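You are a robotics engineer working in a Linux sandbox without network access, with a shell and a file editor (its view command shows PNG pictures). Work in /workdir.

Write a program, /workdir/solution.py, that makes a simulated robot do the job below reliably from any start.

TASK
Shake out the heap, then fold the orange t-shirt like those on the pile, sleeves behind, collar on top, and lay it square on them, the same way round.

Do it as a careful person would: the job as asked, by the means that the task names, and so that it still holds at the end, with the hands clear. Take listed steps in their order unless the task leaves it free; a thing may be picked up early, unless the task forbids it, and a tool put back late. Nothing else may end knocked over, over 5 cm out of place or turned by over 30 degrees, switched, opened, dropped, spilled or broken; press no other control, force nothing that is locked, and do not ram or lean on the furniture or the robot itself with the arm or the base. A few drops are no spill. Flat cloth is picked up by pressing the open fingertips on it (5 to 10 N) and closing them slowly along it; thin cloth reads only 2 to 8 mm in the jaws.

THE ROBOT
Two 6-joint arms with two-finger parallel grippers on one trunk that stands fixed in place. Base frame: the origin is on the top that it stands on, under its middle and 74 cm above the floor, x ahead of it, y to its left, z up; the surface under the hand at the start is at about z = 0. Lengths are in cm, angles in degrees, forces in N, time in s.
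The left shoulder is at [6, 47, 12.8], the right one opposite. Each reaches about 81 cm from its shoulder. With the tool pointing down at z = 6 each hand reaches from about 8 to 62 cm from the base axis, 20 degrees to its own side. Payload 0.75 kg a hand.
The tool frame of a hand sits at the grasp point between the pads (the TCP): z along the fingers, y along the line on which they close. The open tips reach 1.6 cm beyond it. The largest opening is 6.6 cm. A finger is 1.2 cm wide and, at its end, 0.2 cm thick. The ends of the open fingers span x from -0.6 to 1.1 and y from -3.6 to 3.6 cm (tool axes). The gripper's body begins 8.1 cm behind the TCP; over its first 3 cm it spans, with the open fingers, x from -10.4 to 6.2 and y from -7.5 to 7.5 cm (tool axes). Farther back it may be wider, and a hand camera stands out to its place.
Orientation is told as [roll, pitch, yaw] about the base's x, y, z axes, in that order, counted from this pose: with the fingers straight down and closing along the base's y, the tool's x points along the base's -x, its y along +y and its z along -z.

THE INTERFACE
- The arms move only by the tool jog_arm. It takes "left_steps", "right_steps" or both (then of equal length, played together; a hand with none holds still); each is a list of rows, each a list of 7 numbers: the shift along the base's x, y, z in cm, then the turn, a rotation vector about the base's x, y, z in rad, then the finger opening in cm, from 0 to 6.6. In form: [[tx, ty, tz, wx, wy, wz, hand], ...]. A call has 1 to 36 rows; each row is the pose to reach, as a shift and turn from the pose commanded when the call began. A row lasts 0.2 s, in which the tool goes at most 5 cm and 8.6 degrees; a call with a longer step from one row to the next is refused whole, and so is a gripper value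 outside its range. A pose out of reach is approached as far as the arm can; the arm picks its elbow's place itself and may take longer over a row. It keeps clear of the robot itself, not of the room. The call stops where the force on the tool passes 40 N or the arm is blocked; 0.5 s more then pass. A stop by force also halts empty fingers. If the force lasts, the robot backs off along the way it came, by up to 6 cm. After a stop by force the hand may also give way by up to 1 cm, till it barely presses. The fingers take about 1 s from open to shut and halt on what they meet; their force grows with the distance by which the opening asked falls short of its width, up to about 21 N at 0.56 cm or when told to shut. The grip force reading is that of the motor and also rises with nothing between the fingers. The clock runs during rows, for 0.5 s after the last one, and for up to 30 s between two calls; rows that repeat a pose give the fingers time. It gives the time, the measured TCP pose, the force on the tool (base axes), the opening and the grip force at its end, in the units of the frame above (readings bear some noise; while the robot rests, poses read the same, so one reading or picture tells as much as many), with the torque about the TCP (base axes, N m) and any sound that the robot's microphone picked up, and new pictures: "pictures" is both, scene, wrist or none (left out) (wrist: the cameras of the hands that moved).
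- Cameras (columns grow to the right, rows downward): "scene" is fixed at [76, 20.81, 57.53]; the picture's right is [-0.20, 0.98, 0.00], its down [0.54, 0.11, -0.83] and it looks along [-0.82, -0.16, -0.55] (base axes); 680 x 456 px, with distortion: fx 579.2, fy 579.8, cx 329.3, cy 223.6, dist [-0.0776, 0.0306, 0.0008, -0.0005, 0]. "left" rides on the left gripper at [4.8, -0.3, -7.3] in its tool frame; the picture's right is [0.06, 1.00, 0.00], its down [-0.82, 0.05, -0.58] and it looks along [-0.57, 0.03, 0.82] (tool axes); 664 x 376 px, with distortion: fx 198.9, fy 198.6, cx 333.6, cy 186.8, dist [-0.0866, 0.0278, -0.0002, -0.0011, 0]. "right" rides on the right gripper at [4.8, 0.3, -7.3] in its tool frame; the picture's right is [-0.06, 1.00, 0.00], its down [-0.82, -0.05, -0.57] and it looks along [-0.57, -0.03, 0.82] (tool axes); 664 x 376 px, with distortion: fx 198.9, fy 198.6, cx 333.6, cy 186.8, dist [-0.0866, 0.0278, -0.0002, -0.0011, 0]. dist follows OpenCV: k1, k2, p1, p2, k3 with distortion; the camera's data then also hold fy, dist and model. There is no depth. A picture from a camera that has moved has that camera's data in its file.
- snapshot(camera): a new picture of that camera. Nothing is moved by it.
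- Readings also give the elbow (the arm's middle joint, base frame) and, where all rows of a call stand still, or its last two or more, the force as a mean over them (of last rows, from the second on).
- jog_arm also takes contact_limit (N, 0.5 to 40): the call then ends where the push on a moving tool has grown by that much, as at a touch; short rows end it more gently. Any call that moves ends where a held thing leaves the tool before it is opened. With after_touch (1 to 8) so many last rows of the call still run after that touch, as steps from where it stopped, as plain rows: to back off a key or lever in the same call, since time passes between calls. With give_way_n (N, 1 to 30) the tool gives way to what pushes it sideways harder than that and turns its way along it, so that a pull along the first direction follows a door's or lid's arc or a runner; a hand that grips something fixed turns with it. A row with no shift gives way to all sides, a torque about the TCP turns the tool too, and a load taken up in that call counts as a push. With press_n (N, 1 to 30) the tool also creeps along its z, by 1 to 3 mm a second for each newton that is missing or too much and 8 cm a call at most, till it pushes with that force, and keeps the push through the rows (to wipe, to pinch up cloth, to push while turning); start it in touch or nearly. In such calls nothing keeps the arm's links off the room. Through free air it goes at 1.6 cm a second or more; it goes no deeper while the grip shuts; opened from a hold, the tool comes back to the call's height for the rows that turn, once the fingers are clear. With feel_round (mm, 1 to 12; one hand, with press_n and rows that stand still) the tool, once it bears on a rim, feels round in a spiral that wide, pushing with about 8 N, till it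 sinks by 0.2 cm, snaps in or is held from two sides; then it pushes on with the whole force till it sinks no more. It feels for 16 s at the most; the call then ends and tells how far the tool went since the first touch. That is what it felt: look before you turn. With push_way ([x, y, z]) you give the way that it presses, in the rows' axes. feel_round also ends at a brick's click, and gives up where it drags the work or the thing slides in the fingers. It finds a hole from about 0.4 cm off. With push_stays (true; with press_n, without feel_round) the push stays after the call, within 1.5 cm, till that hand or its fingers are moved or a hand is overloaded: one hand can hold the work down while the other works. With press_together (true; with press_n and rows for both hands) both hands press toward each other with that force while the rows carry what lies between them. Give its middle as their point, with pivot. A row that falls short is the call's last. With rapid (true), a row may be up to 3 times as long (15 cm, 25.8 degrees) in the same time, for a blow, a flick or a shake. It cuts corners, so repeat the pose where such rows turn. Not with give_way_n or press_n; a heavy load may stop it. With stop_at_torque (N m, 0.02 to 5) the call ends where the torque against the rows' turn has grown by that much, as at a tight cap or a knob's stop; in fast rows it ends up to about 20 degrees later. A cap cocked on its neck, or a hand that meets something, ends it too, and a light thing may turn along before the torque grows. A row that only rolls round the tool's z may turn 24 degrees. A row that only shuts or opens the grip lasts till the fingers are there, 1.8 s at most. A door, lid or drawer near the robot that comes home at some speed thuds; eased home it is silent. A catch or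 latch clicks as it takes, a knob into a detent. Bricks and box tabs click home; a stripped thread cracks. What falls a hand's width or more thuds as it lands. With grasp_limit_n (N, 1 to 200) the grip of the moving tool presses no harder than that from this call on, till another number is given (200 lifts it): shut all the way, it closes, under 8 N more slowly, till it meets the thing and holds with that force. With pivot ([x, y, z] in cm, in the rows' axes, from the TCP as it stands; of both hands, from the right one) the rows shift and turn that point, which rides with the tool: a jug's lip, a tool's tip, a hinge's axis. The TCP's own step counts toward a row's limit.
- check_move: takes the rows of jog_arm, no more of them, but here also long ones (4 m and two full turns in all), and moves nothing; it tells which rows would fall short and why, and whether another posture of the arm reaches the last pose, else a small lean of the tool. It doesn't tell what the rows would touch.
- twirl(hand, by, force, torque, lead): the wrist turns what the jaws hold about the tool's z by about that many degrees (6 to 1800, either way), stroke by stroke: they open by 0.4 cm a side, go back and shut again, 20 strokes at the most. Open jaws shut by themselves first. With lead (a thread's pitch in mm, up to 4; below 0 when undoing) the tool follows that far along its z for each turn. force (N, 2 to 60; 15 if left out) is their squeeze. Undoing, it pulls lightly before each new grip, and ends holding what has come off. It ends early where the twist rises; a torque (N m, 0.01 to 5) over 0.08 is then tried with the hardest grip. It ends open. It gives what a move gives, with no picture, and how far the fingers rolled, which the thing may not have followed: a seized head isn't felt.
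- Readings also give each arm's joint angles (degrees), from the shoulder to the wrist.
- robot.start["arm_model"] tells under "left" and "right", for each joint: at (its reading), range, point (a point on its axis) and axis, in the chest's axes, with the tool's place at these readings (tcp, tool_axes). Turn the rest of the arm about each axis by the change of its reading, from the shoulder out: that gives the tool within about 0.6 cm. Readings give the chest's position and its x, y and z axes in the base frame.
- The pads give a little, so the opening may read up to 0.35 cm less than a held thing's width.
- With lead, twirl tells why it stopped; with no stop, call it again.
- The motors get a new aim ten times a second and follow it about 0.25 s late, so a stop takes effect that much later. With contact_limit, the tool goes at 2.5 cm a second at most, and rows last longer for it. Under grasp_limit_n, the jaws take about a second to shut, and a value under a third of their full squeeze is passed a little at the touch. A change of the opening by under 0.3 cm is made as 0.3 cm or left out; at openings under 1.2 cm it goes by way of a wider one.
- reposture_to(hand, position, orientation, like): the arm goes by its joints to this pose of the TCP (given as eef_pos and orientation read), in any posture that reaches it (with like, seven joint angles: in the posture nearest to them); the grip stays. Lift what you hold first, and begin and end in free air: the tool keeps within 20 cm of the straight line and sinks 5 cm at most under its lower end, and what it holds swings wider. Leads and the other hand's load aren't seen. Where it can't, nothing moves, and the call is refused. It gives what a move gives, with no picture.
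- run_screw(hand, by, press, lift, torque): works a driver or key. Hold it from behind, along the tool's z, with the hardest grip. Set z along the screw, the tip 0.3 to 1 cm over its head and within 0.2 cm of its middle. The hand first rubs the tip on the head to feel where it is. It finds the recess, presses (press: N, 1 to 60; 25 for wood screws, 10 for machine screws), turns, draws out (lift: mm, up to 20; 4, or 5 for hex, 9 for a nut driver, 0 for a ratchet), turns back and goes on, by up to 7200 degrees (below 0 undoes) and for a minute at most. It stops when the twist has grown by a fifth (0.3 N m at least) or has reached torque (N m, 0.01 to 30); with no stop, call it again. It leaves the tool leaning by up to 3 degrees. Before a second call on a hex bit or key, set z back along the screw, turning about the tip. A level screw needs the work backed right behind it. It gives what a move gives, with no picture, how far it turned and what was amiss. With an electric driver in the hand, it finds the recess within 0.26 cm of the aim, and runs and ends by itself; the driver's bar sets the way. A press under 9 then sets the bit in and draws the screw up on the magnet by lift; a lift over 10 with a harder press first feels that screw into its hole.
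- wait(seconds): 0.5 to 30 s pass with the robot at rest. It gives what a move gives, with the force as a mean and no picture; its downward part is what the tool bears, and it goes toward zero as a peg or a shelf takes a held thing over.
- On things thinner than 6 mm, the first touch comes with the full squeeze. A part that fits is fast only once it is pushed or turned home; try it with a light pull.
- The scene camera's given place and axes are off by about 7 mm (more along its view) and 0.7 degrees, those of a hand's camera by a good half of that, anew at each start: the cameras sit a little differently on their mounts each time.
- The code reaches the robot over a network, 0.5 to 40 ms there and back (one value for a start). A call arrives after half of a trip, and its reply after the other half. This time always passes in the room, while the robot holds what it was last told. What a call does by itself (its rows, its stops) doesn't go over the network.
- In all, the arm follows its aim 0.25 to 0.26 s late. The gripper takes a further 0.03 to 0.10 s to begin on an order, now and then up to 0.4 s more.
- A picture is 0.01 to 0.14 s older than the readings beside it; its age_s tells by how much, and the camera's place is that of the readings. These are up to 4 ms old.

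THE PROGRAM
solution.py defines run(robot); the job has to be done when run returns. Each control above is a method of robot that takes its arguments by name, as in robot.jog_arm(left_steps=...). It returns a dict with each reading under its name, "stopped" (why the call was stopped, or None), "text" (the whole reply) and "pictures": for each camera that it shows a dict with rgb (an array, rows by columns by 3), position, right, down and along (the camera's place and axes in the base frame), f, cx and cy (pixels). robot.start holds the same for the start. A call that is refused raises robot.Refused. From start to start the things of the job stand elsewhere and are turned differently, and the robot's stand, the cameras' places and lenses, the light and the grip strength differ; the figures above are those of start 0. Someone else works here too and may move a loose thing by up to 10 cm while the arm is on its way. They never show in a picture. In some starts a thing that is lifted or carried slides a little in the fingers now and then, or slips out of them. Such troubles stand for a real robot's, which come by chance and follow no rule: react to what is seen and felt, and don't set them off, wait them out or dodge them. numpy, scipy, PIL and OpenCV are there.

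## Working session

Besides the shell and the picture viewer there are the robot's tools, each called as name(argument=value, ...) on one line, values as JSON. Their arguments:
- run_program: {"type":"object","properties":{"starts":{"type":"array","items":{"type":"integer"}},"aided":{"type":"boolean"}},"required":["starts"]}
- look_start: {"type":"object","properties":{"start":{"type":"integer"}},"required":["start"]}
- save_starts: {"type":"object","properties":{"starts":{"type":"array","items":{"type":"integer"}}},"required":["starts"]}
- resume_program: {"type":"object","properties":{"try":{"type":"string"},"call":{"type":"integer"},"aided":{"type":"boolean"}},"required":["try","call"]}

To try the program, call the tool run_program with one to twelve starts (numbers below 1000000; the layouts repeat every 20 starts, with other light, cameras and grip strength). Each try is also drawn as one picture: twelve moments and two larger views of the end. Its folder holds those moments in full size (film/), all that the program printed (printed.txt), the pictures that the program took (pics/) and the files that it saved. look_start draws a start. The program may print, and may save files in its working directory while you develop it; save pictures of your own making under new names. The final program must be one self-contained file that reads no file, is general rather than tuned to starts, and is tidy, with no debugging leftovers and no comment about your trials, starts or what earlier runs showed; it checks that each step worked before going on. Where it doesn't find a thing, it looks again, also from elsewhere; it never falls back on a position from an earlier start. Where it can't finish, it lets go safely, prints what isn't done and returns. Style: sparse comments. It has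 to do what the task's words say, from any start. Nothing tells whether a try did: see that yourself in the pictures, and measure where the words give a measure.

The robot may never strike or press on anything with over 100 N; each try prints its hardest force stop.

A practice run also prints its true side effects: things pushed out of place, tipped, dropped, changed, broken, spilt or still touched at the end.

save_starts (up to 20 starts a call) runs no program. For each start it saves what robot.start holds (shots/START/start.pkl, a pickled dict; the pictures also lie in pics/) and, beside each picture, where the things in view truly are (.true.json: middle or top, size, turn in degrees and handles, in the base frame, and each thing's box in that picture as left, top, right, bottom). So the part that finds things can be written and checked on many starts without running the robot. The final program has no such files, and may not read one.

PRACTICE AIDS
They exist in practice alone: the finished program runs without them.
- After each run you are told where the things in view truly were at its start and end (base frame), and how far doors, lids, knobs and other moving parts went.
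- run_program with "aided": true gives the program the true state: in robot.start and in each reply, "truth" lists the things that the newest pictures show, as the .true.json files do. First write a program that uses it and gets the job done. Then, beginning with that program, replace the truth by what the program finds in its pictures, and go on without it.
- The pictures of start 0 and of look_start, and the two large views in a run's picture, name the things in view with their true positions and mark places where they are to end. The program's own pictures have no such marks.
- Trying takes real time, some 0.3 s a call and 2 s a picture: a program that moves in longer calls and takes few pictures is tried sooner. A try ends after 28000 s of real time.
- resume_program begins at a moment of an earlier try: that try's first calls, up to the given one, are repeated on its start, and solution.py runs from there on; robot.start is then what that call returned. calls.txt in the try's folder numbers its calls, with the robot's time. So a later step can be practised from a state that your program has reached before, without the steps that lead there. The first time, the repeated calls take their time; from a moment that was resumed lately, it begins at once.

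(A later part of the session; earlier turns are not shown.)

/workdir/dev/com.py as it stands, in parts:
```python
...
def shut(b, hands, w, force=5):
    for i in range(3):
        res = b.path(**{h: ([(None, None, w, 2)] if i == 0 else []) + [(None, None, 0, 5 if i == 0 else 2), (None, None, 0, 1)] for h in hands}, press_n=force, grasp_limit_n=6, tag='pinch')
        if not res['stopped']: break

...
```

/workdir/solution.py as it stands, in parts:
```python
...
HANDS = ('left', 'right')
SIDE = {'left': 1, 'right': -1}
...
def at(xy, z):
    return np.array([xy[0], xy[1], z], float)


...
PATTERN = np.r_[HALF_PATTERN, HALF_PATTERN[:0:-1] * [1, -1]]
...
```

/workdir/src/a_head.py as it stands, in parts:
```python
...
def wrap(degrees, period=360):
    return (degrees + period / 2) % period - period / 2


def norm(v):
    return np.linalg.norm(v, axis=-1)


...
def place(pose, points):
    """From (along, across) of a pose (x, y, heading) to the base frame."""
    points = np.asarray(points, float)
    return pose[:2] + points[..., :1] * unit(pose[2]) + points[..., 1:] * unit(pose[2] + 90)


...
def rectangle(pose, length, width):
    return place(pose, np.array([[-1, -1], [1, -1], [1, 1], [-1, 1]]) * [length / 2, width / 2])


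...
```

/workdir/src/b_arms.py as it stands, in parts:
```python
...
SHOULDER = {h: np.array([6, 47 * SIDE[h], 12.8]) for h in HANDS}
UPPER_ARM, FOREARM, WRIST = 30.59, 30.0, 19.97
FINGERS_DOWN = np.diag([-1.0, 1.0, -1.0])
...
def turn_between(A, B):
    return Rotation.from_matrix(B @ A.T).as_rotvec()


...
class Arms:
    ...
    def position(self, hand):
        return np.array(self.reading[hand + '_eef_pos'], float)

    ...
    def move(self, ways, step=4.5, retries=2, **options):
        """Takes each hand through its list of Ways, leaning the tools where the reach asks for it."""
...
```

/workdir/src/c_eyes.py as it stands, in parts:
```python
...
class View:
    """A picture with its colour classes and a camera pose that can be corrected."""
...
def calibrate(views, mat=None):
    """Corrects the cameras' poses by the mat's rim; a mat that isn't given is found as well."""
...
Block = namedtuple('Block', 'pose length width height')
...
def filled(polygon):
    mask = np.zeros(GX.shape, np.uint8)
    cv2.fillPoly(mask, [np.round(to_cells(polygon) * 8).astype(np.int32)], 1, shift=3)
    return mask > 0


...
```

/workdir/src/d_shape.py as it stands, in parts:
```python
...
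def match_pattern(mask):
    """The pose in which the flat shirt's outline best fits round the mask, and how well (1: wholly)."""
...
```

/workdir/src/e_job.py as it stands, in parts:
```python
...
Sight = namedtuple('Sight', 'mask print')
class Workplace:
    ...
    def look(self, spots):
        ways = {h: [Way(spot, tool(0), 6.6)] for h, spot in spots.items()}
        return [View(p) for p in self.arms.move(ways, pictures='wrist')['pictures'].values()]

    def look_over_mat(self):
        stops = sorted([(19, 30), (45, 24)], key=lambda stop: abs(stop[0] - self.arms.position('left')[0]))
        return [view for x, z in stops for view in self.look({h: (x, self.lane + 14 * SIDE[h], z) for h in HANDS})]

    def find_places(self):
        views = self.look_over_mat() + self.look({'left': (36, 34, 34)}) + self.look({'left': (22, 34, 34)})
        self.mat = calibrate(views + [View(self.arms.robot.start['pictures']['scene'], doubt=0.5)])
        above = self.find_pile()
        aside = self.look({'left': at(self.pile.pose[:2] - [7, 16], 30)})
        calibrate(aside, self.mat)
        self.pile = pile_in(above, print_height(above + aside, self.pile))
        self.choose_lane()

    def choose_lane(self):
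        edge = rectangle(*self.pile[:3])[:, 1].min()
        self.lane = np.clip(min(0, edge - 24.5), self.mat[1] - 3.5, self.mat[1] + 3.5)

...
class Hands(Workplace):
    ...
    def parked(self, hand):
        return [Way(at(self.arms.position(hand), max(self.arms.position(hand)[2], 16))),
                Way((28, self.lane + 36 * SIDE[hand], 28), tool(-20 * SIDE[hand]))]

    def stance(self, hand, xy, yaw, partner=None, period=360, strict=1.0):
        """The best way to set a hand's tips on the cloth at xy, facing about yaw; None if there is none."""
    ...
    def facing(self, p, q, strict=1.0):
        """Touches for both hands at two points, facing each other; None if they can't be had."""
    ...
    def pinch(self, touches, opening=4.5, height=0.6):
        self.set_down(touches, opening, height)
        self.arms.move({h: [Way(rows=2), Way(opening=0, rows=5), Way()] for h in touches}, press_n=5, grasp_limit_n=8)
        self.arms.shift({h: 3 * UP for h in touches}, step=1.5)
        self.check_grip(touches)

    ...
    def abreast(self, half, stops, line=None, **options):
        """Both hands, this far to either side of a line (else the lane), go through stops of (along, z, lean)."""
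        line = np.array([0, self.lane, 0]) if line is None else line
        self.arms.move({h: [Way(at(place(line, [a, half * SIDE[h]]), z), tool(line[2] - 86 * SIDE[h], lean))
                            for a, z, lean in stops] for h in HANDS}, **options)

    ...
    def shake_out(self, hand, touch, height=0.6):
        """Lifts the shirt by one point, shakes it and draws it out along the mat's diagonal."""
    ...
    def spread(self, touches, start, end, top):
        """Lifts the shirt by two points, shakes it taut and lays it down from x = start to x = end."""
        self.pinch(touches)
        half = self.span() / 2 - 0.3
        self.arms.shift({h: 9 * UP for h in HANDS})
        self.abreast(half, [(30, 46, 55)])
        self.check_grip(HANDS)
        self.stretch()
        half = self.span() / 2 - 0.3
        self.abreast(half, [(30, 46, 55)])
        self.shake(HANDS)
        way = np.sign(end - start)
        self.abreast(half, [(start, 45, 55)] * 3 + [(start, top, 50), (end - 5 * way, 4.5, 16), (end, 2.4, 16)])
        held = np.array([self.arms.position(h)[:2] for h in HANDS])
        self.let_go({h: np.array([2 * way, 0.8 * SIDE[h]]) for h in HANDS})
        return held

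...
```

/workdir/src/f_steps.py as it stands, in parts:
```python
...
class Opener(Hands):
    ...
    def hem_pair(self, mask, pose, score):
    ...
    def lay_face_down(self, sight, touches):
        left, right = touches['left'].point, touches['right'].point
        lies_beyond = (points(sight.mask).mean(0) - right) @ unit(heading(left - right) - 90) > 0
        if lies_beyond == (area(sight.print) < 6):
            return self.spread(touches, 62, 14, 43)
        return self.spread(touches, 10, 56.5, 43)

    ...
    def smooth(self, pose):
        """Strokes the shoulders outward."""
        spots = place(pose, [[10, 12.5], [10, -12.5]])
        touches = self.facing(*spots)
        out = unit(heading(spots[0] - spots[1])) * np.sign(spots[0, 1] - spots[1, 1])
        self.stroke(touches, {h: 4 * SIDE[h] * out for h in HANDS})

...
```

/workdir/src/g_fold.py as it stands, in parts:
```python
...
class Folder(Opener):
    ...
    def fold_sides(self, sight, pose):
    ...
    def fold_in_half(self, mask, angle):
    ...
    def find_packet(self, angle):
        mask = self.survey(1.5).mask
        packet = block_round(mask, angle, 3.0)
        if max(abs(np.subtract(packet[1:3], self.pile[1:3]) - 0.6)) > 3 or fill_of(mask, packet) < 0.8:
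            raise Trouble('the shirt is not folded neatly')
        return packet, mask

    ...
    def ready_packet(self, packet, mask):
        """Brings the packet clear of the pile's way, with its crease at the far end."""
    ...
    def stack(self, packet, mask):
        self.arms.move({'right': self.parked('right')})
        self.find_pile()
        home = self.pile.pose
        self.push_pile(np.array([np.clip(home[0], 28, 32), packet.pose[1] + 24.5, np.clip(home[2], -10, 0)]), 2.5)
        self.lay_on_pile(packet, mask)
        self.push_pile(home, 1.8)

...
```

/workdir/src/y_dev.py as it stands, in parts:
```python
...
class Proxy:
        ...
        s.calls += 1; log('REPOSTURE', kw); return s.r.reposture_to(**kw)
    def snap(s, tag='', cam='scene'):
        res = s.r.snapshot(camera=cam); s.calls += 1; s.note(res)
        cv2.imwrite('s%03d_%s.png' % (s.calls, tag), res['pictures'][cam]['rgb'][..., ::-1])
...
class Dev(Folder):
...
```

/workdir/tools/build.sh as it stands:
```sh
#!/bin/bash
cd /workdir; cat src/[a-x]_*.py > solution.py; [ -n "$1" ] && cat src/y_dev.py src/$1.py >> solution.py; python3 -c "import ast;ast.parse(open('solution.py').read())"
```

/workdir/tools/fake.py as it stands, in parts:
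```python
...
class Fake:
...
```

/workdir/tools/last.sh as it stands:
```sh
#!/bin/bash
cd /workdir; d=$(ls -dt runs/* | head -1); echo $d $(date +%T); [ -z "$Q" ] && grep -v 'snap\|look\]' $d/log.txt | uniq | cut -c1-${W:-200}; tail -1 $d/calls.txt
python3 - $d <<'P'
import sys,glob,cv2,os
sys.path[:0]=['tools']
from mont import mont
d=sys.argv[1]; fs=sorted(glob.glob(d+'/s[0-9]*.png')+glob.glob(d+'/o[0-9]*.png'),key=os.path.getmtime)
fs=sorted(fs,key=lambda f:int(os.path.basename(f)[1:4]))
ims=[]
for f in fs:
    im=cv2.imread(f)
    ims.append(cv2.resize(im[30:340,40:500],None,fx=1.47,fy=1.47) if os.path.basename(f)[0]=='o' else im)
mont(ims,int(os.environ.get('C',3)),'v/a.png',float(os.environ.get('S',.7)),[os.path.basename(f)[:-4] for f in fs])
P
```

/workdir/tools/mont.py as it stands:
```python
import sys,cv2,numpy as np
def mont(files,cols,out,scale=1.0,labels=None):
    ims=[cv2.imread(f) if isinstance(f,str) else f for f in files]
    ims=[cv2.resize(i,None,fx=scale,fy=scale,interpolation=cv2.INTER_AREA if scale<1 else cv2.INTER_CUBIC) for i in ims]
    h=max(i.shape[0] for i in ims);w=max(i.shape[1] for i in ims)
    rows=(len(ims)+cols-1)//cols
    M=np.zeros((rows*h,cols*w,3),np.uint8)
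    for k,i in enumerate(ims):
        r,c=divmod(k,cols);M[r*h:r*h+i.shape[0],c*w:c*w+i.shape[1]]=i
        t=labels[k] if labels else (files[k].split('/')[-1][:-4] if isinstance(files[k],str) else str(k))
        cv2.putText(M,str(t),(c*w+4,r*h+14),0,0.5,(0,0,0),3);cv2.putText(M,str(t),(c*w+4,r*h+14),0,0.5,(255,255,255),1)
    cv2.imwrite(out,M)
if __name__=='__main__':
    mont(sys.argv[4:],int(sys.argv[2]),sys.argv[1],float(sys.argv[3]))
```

```bash
cd /workdir && python3 - <<'E'
p='/workdir/src/e_job.py'; s=open(p).read()
s=s.replace("        views = self.look_over_mat() + self.look({'left': (36, 34, 34)})","        scene = View(self.arms.robot.snapshot(camera='scene')['pictures']['scene'], doubt=0.5)\n        views = self.look_over_mat() + self.look({'left': (36, 34, 34)})")
s=s.replace("calibrate(views + [View(self.arms.robot.start['pictures']['scene'], doubt=0.5)])","calibrate(views + [scene])")
open(p,'w').write(s)
p='/workdir/src/y_dev.py'; s=open(p).read()
s=s.replace("    def snap(s,","    def snapshot(s, **kw):\n        s.calls += 1; return s.r.snapshot(**kw)\n    def snap(s,")
open(p,'w').write(s)
E
cat > src/z2.py <<'E'
def run(robot):
    job = Dev(robot)
    job.mat = np.array([42.43, -7.62, 0.45, 48.24, 55.29]); job.pile = Block(np.array([34.4, 35, -18.8]), 22.2, 18.4, 3.6); job.lane = -4.17
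    job.steps = job.hem_lays = 1
    sight = job.survey()
    job.smooth(match_pattern(sight.mask)[0])
    sight = job.survey(); pose = match_pattern(sight.mask)[0]
    strip = job.fold_sides(sight, pose); job.px.snap('strip')
    job.fold_in_half(strip, pose[2]); job.px.snap('packet')
E
tools/build.sh z2; cat > tools/kin.py <<'E'
exec(open('/workdir/tools/fake.py').read())
import traceback
class K(Folder):
    def survey(s,z=.6):
        s.look_over_mat(); m=s.script.pop(0) if len(s.script)>1 else s.script[0]; return Sight(m,m&False)
    def find_pile(s): s.look({'left': at(s.pile.pose[:2]-[7,0],37)})
    def slide_packet(s,packet,goal):
        d=goal[:2]-packet.pose[:2]; turn=np.clip(wrap(goal[2]-packet.pose[2]),-90,90) if norm(d)<9 else 0
        s.script=[filled(rectangle(np.r_[goal[:2],packet.pose[2]+turn],22.5,19))]; return super().slide_packet(packet,goal)
_nr=nearest_rotation; worst={}
def nearest_rotation(h,p,R,partner=None):
    f=sys._getframe(3)
    while f.f_code.co_name in ('move','shift','abreast'): f=f.f_back
    try: Q=_nr(h,p,R,partner)
    except Trouble: print('   NO WAY',f.f_code.co_name,h,p); return R
    worst[f.f_code.co_name]=max(worst.get(f.f_code.co_name,0),round(np.degrees(norm(turn_between(Q,R))))); return Q
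for mat,pile in (((32,-7.5),(25.5,26.5,12)),((42,2.5),(32.6,45.7,11)),((42,-7.5),(31.8,26.6,22)),((42,-7.5),(35.4,35,-20)),((42,2.5),(31.5,34.9,22))):
  for ang in (0,180):
    j=K(Proxy(Fake())); j.mat=np.r_[mat,0,48,55]; j.pile=Block(np.array(pile,float),22.2,18.3,3.6); j.choose_lane(); worst.clear()
    pose=np.array([35.5,j.lane,ang]); flat=filled(place(pose,PATTERN))
    try:
        j.script=[flat]; sight=j.survey()
        j.shake_out('left',j.stance('left',(30,0),0)); j.shake_out('right',j.stance('right',(30,0),0))
        t=j.hem_pair(flat,pose,.7); j.lay_face_down(sight,t)
        j.spread(j.facing(np.array([20,j.lane+21]),np.array([20,j.lane-21])),62,20,38); j.spread(j.facing(np.array([20,j.lane+9]),np.array([20,j.lane-9])),62,20,38)
        t0=j.arms.reading['t']
        j.smooth(pose)
        j.script=[filled(rectangle(pose,43.5,19)),filled(rectangle(np.r_[place(pose,[10.5,0]),ang],22.5,19))]
        j.stack(*j.ready_packet(*j.fold_in_half(j.fold_sides(sight,pose),ang)))
        print(mat,pile,ang,'t',round(j.arms.reading['t']-t0),{k:v for k,v in worst.items() if v>4})
    except Exception: print(mat,pile,ang,traceback.format_exc()[-700:])
E
python3 tools/kin.py; grep -c INFEAS /tmp/fake/log.txt
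```

```text
   NO WAY spread left [62.  -0.4 45. ]
   NO WAY spread left [62.  -0.4 45. ]
   NO WAY spread left [62.  -0.4 45. ]
   NO WAY spread left [62.  -0.4 41.5]
(32, -7.5) (25.5, 26.5, 12) 0 t 163 {'look': 24, 'shake_out': 26, 'let_go': 22, 'spread': 60, 'carry_over': 32, 'lay_on_pile': 18}
   NO WAY spread left [62.  -0.4 45. ]
   NO WAY spread left [62.  -0.4 45. ]
   NO WAY spread left [62.  -0.4 45. ]
   NO WAY spread left [62.  -0.4 41.5]
(32, -7.5) (25.5, 26.5, 12) 180 t 122 {'look': 24, 'shake_out': 26, 'let_go': 20, 'spread': 52, 'carry_over': 20, 'lay_on_pile': 18}
(42, 2.5) (32.6, 45.7, 11) 0 t 187 {'look': 8, 'shake_out': 16, 'let_go': 20, 'spread': 54, 'carry_over': 10, 'lay_on_pile': 30}
(42, 2.5) (32.6, 45.7, 11) 180 t 157 {'look': 8, 'shake_out': 16, 'let_go': 20, 'spread': 54, 'carry_over': 14, 'lay_on_pile': 30}
   NO WAY spread left [62.  -1.7 45. ]
   NO WAY spread left [62.  -1.7 45. ]
   NO WAY spread left [62.  -1.7 45. ]
   NO WAY spread left [62.  -1.7 41.5]
(42, -7.5) (31.8, 26.6, 22) 0 t 164 {'look': 26, 'shake_out': 26, 'let_go': 22, 'spread': 72, 'carry_over': 36, 'lay_on_pile': 34}
   NO WAY spread left [62.  -1.7 45. ]
   NO WAY spread left [62.  -1.7 45. ]
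   NO WAY spread left [62.  -1.7 45. ]
   NO WAY spread left [62.  -1.7 41.5]
(42, -7.5) (31.8, 26.6, 22) 180 t 121 {'look': 26, 'shake_out': 26, 'let_go': 22, 'spread': 66, 'carry_over': 22, 'push_pile': 8, 'lay_on_pile': 30}
(42, -7.5) (35.4, 35, -20) 0 t 187 {'look': 14, 'shake_out': 20, 'let_go': 22, 'spread': 58, 'carry_over': 20, 'lay_on_pile': 14}
(42, -7.5) (35.4, 35, -20) 180 t 156 {'look': 14, 'shake_out': 20, 'let_go': 20, 'spread': 58, 'carry_over': 18, 'lay_on_pile': 14}
(42, 2.5) (31.5, 34.9, 22) 0 t 165 {'look': 10, 'shake_out': 16, 'let_go': 20, 'spread': 56, 'carry_over': 12, 'lay_on_pile': 30}
(42, 2.5) (31.5, 34.9, 22) 180 t 135 {'look': 10, 'shake_out': 16, 'let_go': 18, 'spread': 56, 'carry_over': 16, 'lay_on_pile': 30}
74
```

```bash
cd /workdir && python3 - <<'E'
p='/workdir/src/e_job.py'; s=open(p).read()
s=s.replace("""        way = np.sign(end - start)
        self.abreast(half, [(start, 45, 55)] * 3""","""        way = np.sign(end - start)
        start = min(start, 6 + np.sqrt(LONGEST ** 2 - (47 + abs(self.lane) - half) ** 2 - (44 - SHOULDER['left'][2]) ** 2))
        self.abreast(half, [(start, 44, 55)] * 3""")
open(p,'w').write(s)
p='/workdir/src/b_arms.py'; s=open(p).read()
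s=s.replace("UPPER_ARM, FOREARM, WRIST = 30.59, 30.0, 19.97","UPPER_ARM, FOREARM, WRIST, LONGEST = 30.59, 30.0, 19.97, 76.0")
open(p,'w').write(s)
E
tools/build.sh z2; python3 tools/kin.py | cut -c1-60; grep INFEAS /tmp/fake/log.txt | head -20
```

```text
(32, -7.5) (25.5, 26.5, 12) 0 t 163 {'look': 24, 'shake_out'
(32, -7.5) (25.5, 26.5, 12) 180 t 122 {'look': 24, 'shake_ou
(42, 2.5) (32.6, 45.7, 11) 0 t 187 {'look': 8, 'shake_out': 
(42, 2.5) (32.6, 45.7, 11) 180 t 157 {'look': 8, 'shake_out'
(42, -7.5) (31.8, 26.6, 22) 0 t 164 {'look': 26, 'shake_out'
(42, -7.5) (31.8, 26.6, 22) 180 t 121 {'look': 26, 'shake_ou
(42, -7.5) (35.4, 35, -20) 0 t 187 {'look': 14, 'shake_out':
(42, -7.5) (35.4, 35, -20) 180 t 156 {'look': 14, 'shake_out
(42, 2.5) (31.5, 34.9, 22) 0 t 165 {'look': 10, 'shake_out':
(42, 2.5) (31.5, 34.9, 22) 180 t 135 {'look': 10, 'shake_out
   INFEASIBLE left 7 [54.3 -0.4 44.2]
   INFEASIBLE left 8 [55.4 -0.4 44.1]
   INFEASIBLE left 12 [56.5 -0.4 43. ]
   INFEASIBLE left 13 [56.5 -0.4 42. ]
   INFEASIBLE left 7 [54.3 -0.4 44.2]
   INFEASIBLE left 8 [55.4 -0.4 44.1]
   INFEASIBLE left 12 [56.5 -0.4 43. ]
   INFEASIBLE left 13 [56.5 -0.4 42. ]
```

resume_program(try="029_start2", call=55, aided=true)

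```text
start 2: the program ran to its end; ended at 263 s after 38 calls; force stops 0; side effects: none; picture: runs/030_start2/film.png
truly, at the start (base frame, cm): orange t-shirt middle [29.5, -2.0, 3.2], its own corners (two of the hem, then the upper outer ends) [[22.5, -2.2, 0.2], [28.6, -2.1, 0.2], [32.5, -11.6, 0.1], [23.8, 6.0, 0.5]], the middle of its top edge [37.9, -1.8, 0.3], 19% lying open; folded orange t-shirt middle [35.4, 35.0, 3.1], turned -110.0 degrees; folded orange t-shirt middle [34.8, 34.6, 1.0], turned -113.0 degrees; nozzle cap middle [30.2, -38.8, 1.0], turned -90.0 degrees; trailer nozzle middle [35.0, -38.8, 1.7], turned -90.0 degrees; trailer lid middle [40.8, -38.8, 1.3], turned -90.0 degrees; slip trailer bottle middle [48.5, -38.8, 4.2], turned -90.0 degrees; shirt basket middle [64.1, 34.2, 3.0], turned -88.0 degrees
truly, at the end (base frame, cm): orange t-shirt middle [41.3, -3.9, 1.6], its own corners (two of the hem, then the upper outer ends) [[50.0, -5.9, 1.1], [50.1, -1.9, 1.1], [43.1, -8.4, 1.5], [42.8, -1.6, 2.8]], the middle of its top edge [52.4, -5.7, 0.2], 24% lying open; nozzle cap middle [30.2, -38.8, 1.0], turned -90.0 degrees; trailer nozzle middle [35.0, -38.8, 1.7], turned -90.0 degrees; folded orange t-shirt middle [35.4, 35.0, 3.1], turned -110.0 degrees; trailer lid middle [40.8, -38.8, 1.3], turned -90.0 degrees; folded orange t-shirt middle [34.8, 34.6, 1.0], turned -113.0 degrees
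```

```bash
cd /workdir && W=170 tools/last.sh
```

```text
runs/030_start2 14:16:17
SURVEY o002 area 1229 print 0 score 0.63 [34.6 -4.3 -1.6] flaws 35 0 (0.82, 5.2)
#3 [set_down] t=161.1 r=20 n=16 l [44.7  8.4  3.4] [ -2   0 -89] F[ 0 -1  2] w3.0 | r [ 43.8 -17.6   2.9] [ 2  0 90] F[0 1 2] w2.9
#4 [stroke] t=163.1 r=33 n=7 l [44.2 11.6  2. ] [ -2   0 -90] F[ 5 -7  6] w3.0 | r [ 43.4 -20.7   1.9] [ 1  0 90] F[4 5 6] w2.9
#5 [stroke] t=164.2 r=42 n=3 l [44.6 12.4 10.2] [ -4   1 -90] F[ 2 -2 -2] w3.0 | r [ 43.3 -21.5  10.4] [ 3  1 90] F[ 0  1 -3] w2.9
SURVEY o007 area 1338 print 0 score 0.72 [34.8 -3.7 -0.8] flaws 37 0 (0.88, 3.1)
#8 [set_down] t=173.0 r=62 n=10 l [18.7 10.1  3.2] [-1  0  0] F[0 0 3] w3.89 | r [ 27.8 -40.5  28.3] [ 1  1 20] F[3 2 3] w6.57
#9 [pinch] t=176.5 r=84 n=8 l [18.7  9.8  1.8] [-1  0  0] F[ 2 -4  8] w0.26
#10 [pinch] t=177.5 r=91 n=2 l [18.5 10.5  3.5] [1 1 0] F[ 1  0 -4] w0.23
#11 [carry_over] t=180.0 r=108 n=10 l [19.1  0.5  4.8] [0 0 0] F[-2  5  0] w0.23
#12 [let_go] t=182.4 r=119 n=7 l [19.2 -3.4 15.1] [-1  3  0] F[ 1 -2 -3] w3.04
#13 [set_down] t=185.5 r=126 n=13 l [28.2 31.5 29.8] [ -2   0 -20] F[ 4 -3  2] w3.04 | r [ 18.6 -17.    2.5] [ 0 -1  0] F[1 1 2] w4.19
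#14 [pinch] t=189.5 r=150 n=8 r [ 18.5 -16.8   1.9] [ 0 -1  0] F[0 2 6] w0.43
#15 [pinch] t=190.4 r=156 n=2 r [ 18.3 -17.5   3.8] [-2 -1  0] F[ 0  0 -4] w0.4
#16 [carry_over] t=193.0 r=174 n=10 r [19.1 -7.3  4.5] [-1 -1  0] F[-1 -6  1] w0.4
#17 [let_go] t=195.8 r=194 n=7 r [19.1 -3.4 15.2] [-2  0  0] F[ 1  0 -3] w3.0
#18 [set_down] t=198.9 r=204 n=13 l [42.  16.4  2.7] [0 0 0] F[ 1 -1  2] w3.93 | r [ 28.1 -40.   29.3] [ 3  1 20] F[-1  1 -4] w3.0
#19 [pinch] t=206.7 r=256 n=8 l [41.9 16.1  1.9] [ 0 -1  0] F[-4  0  7] w0.23
#20 [pinch] t=207.6 r=265 n=2 l [41.6 16.7  2.9] [2 1 0] F[ 1 -1 -4] w0.23
#21 [carry_over] t=210.2 r=283 n=10 l [43.9 -5.5  5.5] [-14 -14   2] F[ 0 -1  2] w0.23
#22 [let_go] t=212.5 r=295 n=7 l [44.3 -9.4 15.2] [-30 -28   7] F[  8 -12   2] w3.04
#23 [set_down] t=216.1 r=301 n=15 l [28.2 31.7 30.3] [ -2  -1 -20] F[ 3 -2  1] w3.04 | r [ 41.  -24.8   2.5] [ 0 -1  0] F[1 1 3] w3.89
#24 [pinch] t=226.2 r=370 n=8 r [ 41.  -24.6   1.9] [ 0 -1  1] F[-1  1  7] w0.26
#25 [pinch] t=227.2 r=377 n=2 r [ 40.4 -24.9   3.3] [-1  1  0] F[ 0  0 -4] w0.26
#26 [carry_over] t=229.8 r=394 n=10 r [43.6 -1.4  5. ] [ 3 -1  0] F[1 1 2] w0.26
#27 [let_go] t=232.1 r=410 n=7 r [43.9  2.4 15.1] [ 21 -10  -2] F[ 9 11  3] w2.97
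SURVEY o029 area 661 print 0 [33.8 -4.2  2.5] [42.2 17.8] fill 0.88 (0.45, 5.3)
#31 [set_down] t=240.5 r=438 n=17 l [14.9  1.9  2.5] [ -1 -36 -97] F[0 0 2] w3.93 | r [ 16.6 -13.    2.7] [  0 -30  97] F[0 1 2] w3.89
#32 [pinch] t=249.9 r=513 n=8 l [15.3  1.2  2.3] [  0 -37 -96] F[0 2 8] w0.49 | r [ 16.5 -12.6   2.2] [  1 -31  96] F[-1 -1  8] w0.3
#33 [pinch] t=250.8 r=522 n=2 l [14.9  1.9  3.3] [ -2 -35 -96] F[ 0  0 -4] w0.49 | r [ 16.3 -13.1   4. ] [  2 -29  96] F[-1  0 -4] w0.3
#34 [carry_over] t=254.9 r=551 n=17 l [48.2  2.7  5.4] [ -2 -36 -96] F[-6  6  1] w0.49 | r [48.1 -9.9  4.8] [  2 -30  96] F[-5 -4  1] w0.3
#35 [let_go] t=257.3 r=569 n=7 l [52.   2.5 15.7] [  6 -36 -95] F[ 9 -6  0] w3.0 | r [51.9 -9.4 16. ] [  2 -31  95] F[-6 -3 -3] w3.0
SURVEY o037 area 330 print 0 [43.2 -4.  -0.4] [22.  17.7] fill 0.85 (0.24, 4.7)
93 262.7 s snapshot
```

View /workdir/v/a.png

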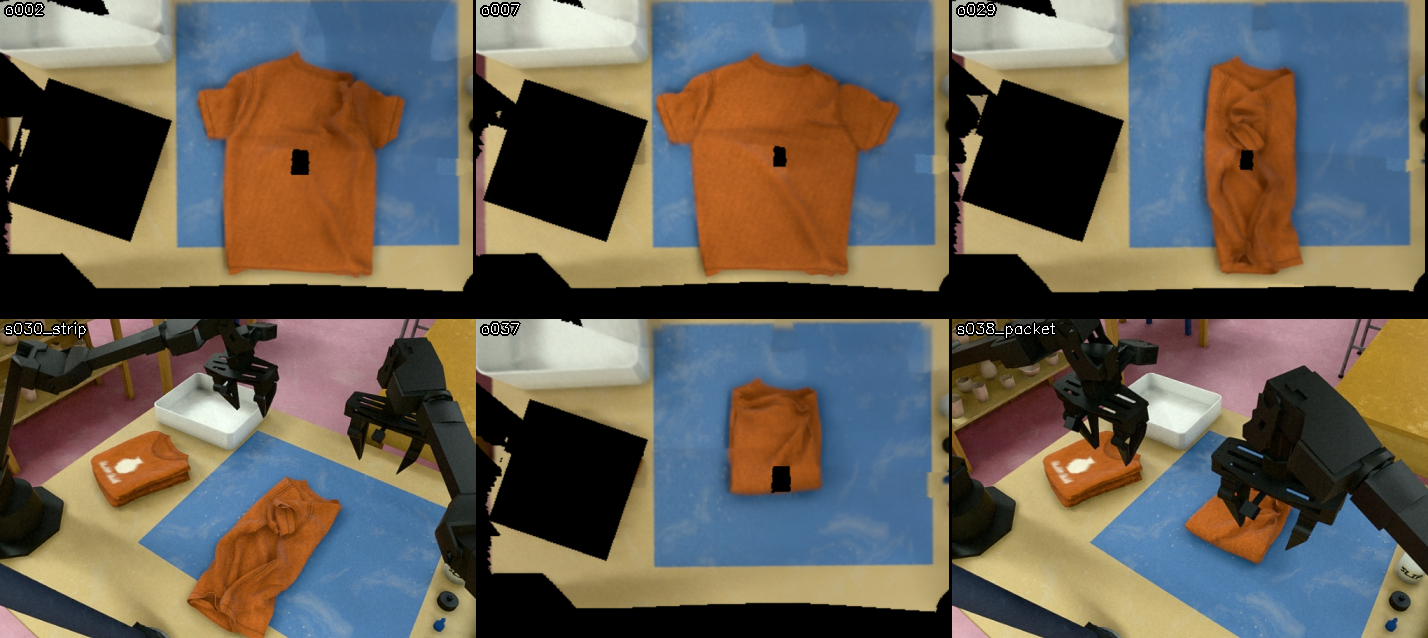

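```bash
cd /workdir && python3 - <<'E'
p='/workdir/src/e_job.py'; s=open(p).read()
s=s.replace("""        stops = sorted([(19, 30), (45, 24)], key=lambda stop: abs(stop[0] - self.arms.position('left')[0]))
        return [view for x, z in stops for view in self.look({h: (x, self.lane + 14 * SIDE[h], z) for h in HANDS})]
""","""        stops = [{'left': (25, self.lane + 14, 32), 'right': (18, self.lane - 14, 31)},
                 {'left': (41, self.lane + 14, 24), 'right': (46, self.lane - 14, 24)}]
        return [view for stop in stops[::1 if self.arms.position('left')[0] < 33 else -1] for view in self.look(stop)]
""")
s=s.replace("grasp_limit_n=8","grasp_limit_n=6")
open(p,'w').write(s)
E
cat > src/z2.py <<'E'
def run(robot):
    job = Dev(robot)
    job.mat = np.array([42.43, -7.62, 0.45, 48.24, 55.29]); job.pile = Block(np.array([34.4, 35, -18.8]), 22.2, 18.4, 3.6); job.lane = -4.17
    job.stack(*job.ready_packet(*job.find_packet(0)))
    job.arms.move({h: job.parked(h) for h in HANDS}); job.px.snap('end')
E
tools/build.sh z2; sed -i "s#glob.glob(d+'/o\[0-9\]\*.png')#glob.glob(d+'/[oq][0-9]*.png')#; s#if os.path.basename(f)\[0\]=='o'#if os.path.basename(f)[0] in 'oq'#; s#im\[30:340,40:500\]#im[30:340,20:480]#" tools/last.sh
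```

```text
(no output)
```

resume_program(try="030_start2", call=93, aided=true)

```text
start 2: the program crashed; ended at 335 s after 27 calls; force stops 1, the hardest at 49 N; side effects: club pile was pushed out of place; picture: runs/031_start2/film.png
truly, at the start (base frame, cm): orange t-shirt middle [29.5, -2.0, 3.2], its own corners (two of the hem, then the upper outer ends) [[22.5, -2.2, 0.2], [28.6, -2.1, 0.2], [32.5, -11.6, 0.1], [23.8, 6.0, 0.5]], the middle of its top edge [37.9, -1.8, 0.3], 19% lying open; folded orange t-shirt middle [35.4, 35.0, 3.1], turned -110.0 degrees; folded orange t-shirt middle [34.8, 34.6, 1.0], turned -113.0 degrees; nozzle cap middle [30.2, -38.8, 1.0], turned -90.0 degrees; trailer nozzle middle [35.0, -38.8, 1.7], turned -90.0 degrees; trailer lid middle [40.8, -38.8, 1.3], turned -90.0 degrees; slip trailer bottle middle [48.5, -38.8, 4.2], turned -90.0 degrees; shirt basket middle [64.1, 34.2, 3.0], turned -88.0 degrees
truly, at the end (base frame, cm): orange t-shirt middle [31.8, -9.8, 1.4], its own corners (two of the hem, then the upper outer ends) [[24.0, -6.1, 0.4], [23.5, -10.1, 1.0], [31.4, -5.1, 1.3], [30.2, -11.4, 2.7]], the middle of its top edge [21.7, -5.4, 0.2], 24% lying open; folded orange t-shirt middle [32.0, 18.5, 1.0], turned -109.0 degrees; folded orange t-shirt middle [32.1, 18.2, 3.1], turned -108.0 degrees; nozzle cap middle [30.2, -38.8, 1.0], turned -90.0 degrees; trailer nozzle middle [35.0, -38.8, 1.7], turned -90.0 degrees; trailer lid middle [40.8, -38.8, 1.3], turned -90.0 degrees; slip trailer bottle middle [48.5, -38.8, 4.2], turned -90.0 degrees; purple towel middle [40.5, -55.8, 2.4], its own corners [[32.3, -57.4, 0.7], [42.9, -48.2, 0.8], [54.0, -58.1, 0.7], [34.3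, -66.0, 1.0]], 30% lying open; shirt basket middle [64.1, 34.2, 3.0], turned -88.0 degrees; teal tray middle [42.0, -56.5, 2.0], turned 0.0 degrees
Traceback (most recent call last):
  File "solution.py", line 1096, in run
    job.stack(*job.ready_packet(*job.find_packet(0)))
    ~~~~~~~~~^^^^^^^^^^^^^^^^^^^^^^^^^^^^^^^^^^^^^^^^
  File "solution.py", line 1003, in stack
    self.push_pile(np.array([np.clip(home[0], 28, 32), packet.pose[1] + 24.5, np.clip(home[2], -10, 0)]), 2.5)
    ~~~~~~~~~~~~~~^^^^^^^^^^^^^^^^^^^^^^^^^^^^^^^^^^^^^^^^^^^^^^^^^^^^^^^^^^^^^^^^^^^^^^^^^^^^^^^^^^^^^^^^^^^^
  File "solution.py", line 977, in push_pile
    self.arms.move({'left': [Way(at(place(before, contact), 2.2)),
    ~~~~~~~~~~~~~~^^^^^^^^^^^^^^^^^^^^^^^^^^^^^^^^^^^^^^^^^^^^^^^^
  File "solution.py", line 192, in move
    raise Trouble(self.reading['stopped'])
<run_path>.Trouble: stopped in row 6 (left hand): the force on the tool passed its limit at 49 N (the readings are from after the stop); the commanded pose is now the measured one
```

```bash
cd /workdir && W=330 C=4 S=.6 tools/last.sh | grep -v set_down
```

```text
runs/031_start2 14:31:47
SURVEY o002 area 352 print 0 [43.4 -3.9  4.3] [21.9 18.1] fill 0.89 (0.24, 4.7)
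#4 [slide_packet] t=273.2 r=47 n=13 l [31.9 -1.2  2.7] [  0 -28 -89] F[ 6 -4  4] w3.89 | r [ 31.6 -15.7   2.6] [  0 -29  89] F[6 3 7] w3.93
#5 [slide_packet] t=274.3 r=56 n=3 l [31.  -1.3 11.2] [ -1 -26 -90] F[ 0 -1 -3] w3.89 | r [ 30.7 -16.   11.1] [  1 -27  89] F[ 0  0 -2] w3.96
SURVEY o007 area 360 print 0 [31.7 -8.6  0.3] [22.5 17.6] fill 0.91 (0.25, 4.5)
#9 [slide_packet] t=287.9 r=112 n=14 l [26.2 -3.1  2.5] [  0 -28 -58] F[-2  6  2] w3.89 | r [ 35.5 -14.    3. ] [  1 -29 121] F[-6 -4  7] w3.83
#10 [slide_packet] t=289.1 r=124 n=3 l [26.1 -3.2 10.7] [  1 -26 -59] F[ 1 -1 -3] w3.89 | r [ 35.8 -14.2  11.4] [  2 -28 121] F[-1 -1 -3] w4.12
SURVEY o012 area 351 print 0 [30.3 -9.2 -4.5] [18.  21.8] fill 0.89 (0.24, 4.6)
#14 [slide_packet] t=303.5 r=179 n=14 l [26.1 -3.1  2.2] [  0 -28 -59] F[-2  6  2] w4.03 | r [ 35.4 -14.2   3. ] [  1 -28 121] F[-6 -3  7] w3.96
#15 [slide_packet] t=304.6 r=186 n=3 l [26.1 -3.2 10.4] [  1 -26 -59] F[ 1 -2 -3] w3.99 | r [ 35.6 -14.3  11.3] [  2 -28 121] F[ 0  0 -3] w3.93
SURVEY o017 area 350 print 0 [ 30.8  -9.4 -14.5] [22.3 17.7] fill 0.89 (0.24, 4.4)
#18 [stack] t=312.9 r=200 n=8 r [ 28.6 -39.6  28.4] [ 1  0 20] F[4 1 2] w6.4
PILE [ 34.2  34.9 -18.3] [21.8 18.6  3.6] true ([35.4, 35.0, 3.1], -20.0)
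#20 [push_pile] t=315.9 r=204 n=2 r [ 27.9 -40.3  28.1] [ 0  0 20] F[5 0 3] w6.4
PILE [ 34.3  35.  -19.3] [21.8 18.3  3.6] true ([35.4, 35.0, 3.1], -20.0)
#22 [push_pile] t=321.0 r=211 n=18 l [36.1 48.8  2.7] [  -1  -11 -109] F[1 0 2] w6.6
#23 [push_pile] t=324.6 r=216 n=15 l [31.8 29.6  2. ] [   0   -9 -100] F[-2  3  2] w6.6
#24 [push_pile] t=326.1 r=218 n=5 l [32.  30.  17.2] [  -1  -10 -100] F[ 1  1 -4] w6.6
PILE [ 31.6  18.8 -18.1] [21.9 18.2  3.6] true ([32.1, 18.2, 3.1], -18.0)
#26 [push_pile] t=333.6 r=229 n=18 l [31.  33.2  3. ] [  -1  -10 -108] F[0 0 3] w6.6
#27 [push_pile] t=335.4 r=231 n=6 l [29.9 30.6  1.9] [  -2   -8 -106] F[-2  2  2] w6.6
      > stopped in row 6 (left hand): the force on the tool passed its limit at 49 N (the readings are from after the stop); the commanded pose is now the measured one
120 335.4 s jog_arm
```

View /workdir/v/a.png

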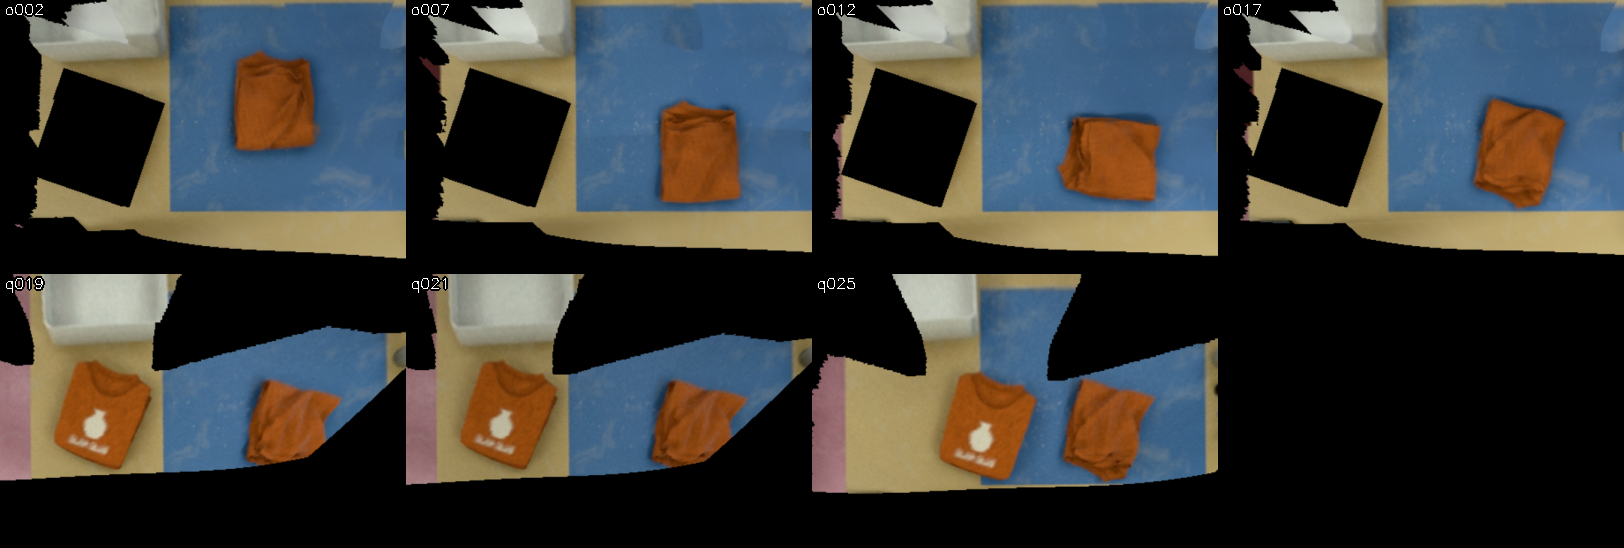

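```bash
cd /workdir; ls; ls src tools runs; wc -l src/*; cat tools/build.sh; cat tools/last.sh
```

```text
dev
pics
runs
shots
solution.py
src
start0
tools
v
runs:
002_start2
003_start2
003_start3
003_start4
003_start6
004_start6
005_start6
006_start6
007_start6
008_start0
008_start1
008_start2
008_start3
008_start4
008_start5
008_start6
008_start9
009_start3
010_start3
011_start3
012_start3
013_start3
014_start3
015_start3
016_start3
017_start3
018_start3
019_start3
020_start3
021_start3
022_start3
023_start3
024_start3
025_start3
026_start3
027_start3
028_start3
029_start0
029_start1
029_start12
029_start13
029_start2
029_start3
029_start4
029_start5
029_start6
029_start7
029_start8
029_start9
030_start2
031_start2

src:
a_head.py
b_arms.py
c_eyes.py
d_shape.py
e_job.py
f_steps.py
g_fold.py
y_dev.py
z1.py
z2.py

tools:
build.sh
cal1.py
col.py
fake.py
fit1.py
grid.py
kin.py
last.sh
mont.py
orth.py
pics.py
seq.py
   66 src/a_head.py
  144 src/b_arms.py
  242 src/c_eyes.py
   91 src/d_shape.py
  214 src/e_job.py
  118 src/f_steps.py
  137 src/g_fold.py
   80 src/y_dev.py
   12 src/z1.py
    5 src/z2.py
 1109 total
#!/bin/bash
cd /workdir; cat src/[a-x]_*.py > solution.py; [ -n "$1" ] && cat src/y_dev.py src/$1.py >> solution.py; python3 -c "import ast;ast.parse(open('solution.py').read())"
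#!/bin/bash
cd /workdir; d=$(ls -dt runs/* | head -1); echo $d $(date +%T); [ -z "$Q" ] && grep -v 'snap\|look\]' $d/log.txt | uniq | cut -c1-${W:-200}; tail -1 $d/calls.txt
python3 - $d <<'P'
import sys,glob,cv2,os
sys.path[:0]=['tools']
from mont import mont
d=sys.argv[1]; fs=sorted(glob.glob(d+'/s[0-9]*.png')+glob.glob(d+'/[oq][0-9]*.png'),key=os.path.getmtime)
fs=sorted(fs,key=lambda f:int(os.path.basename(f)[1:4]))
ims=[]
for f in fs:
    im=cv2.imread(f)
    ims.append(cv2.resize(im[30:340,20:480],None,fx=1.47,fy=1.47) if os.path.basename(f)[0] in 'oq' else im)
mont(ims,int(os.environ.get('C',3)),'v/a.png',float(os.environ.get('S',.7)),[os.path.basename(f)[:-4] for f in fs])
P
```

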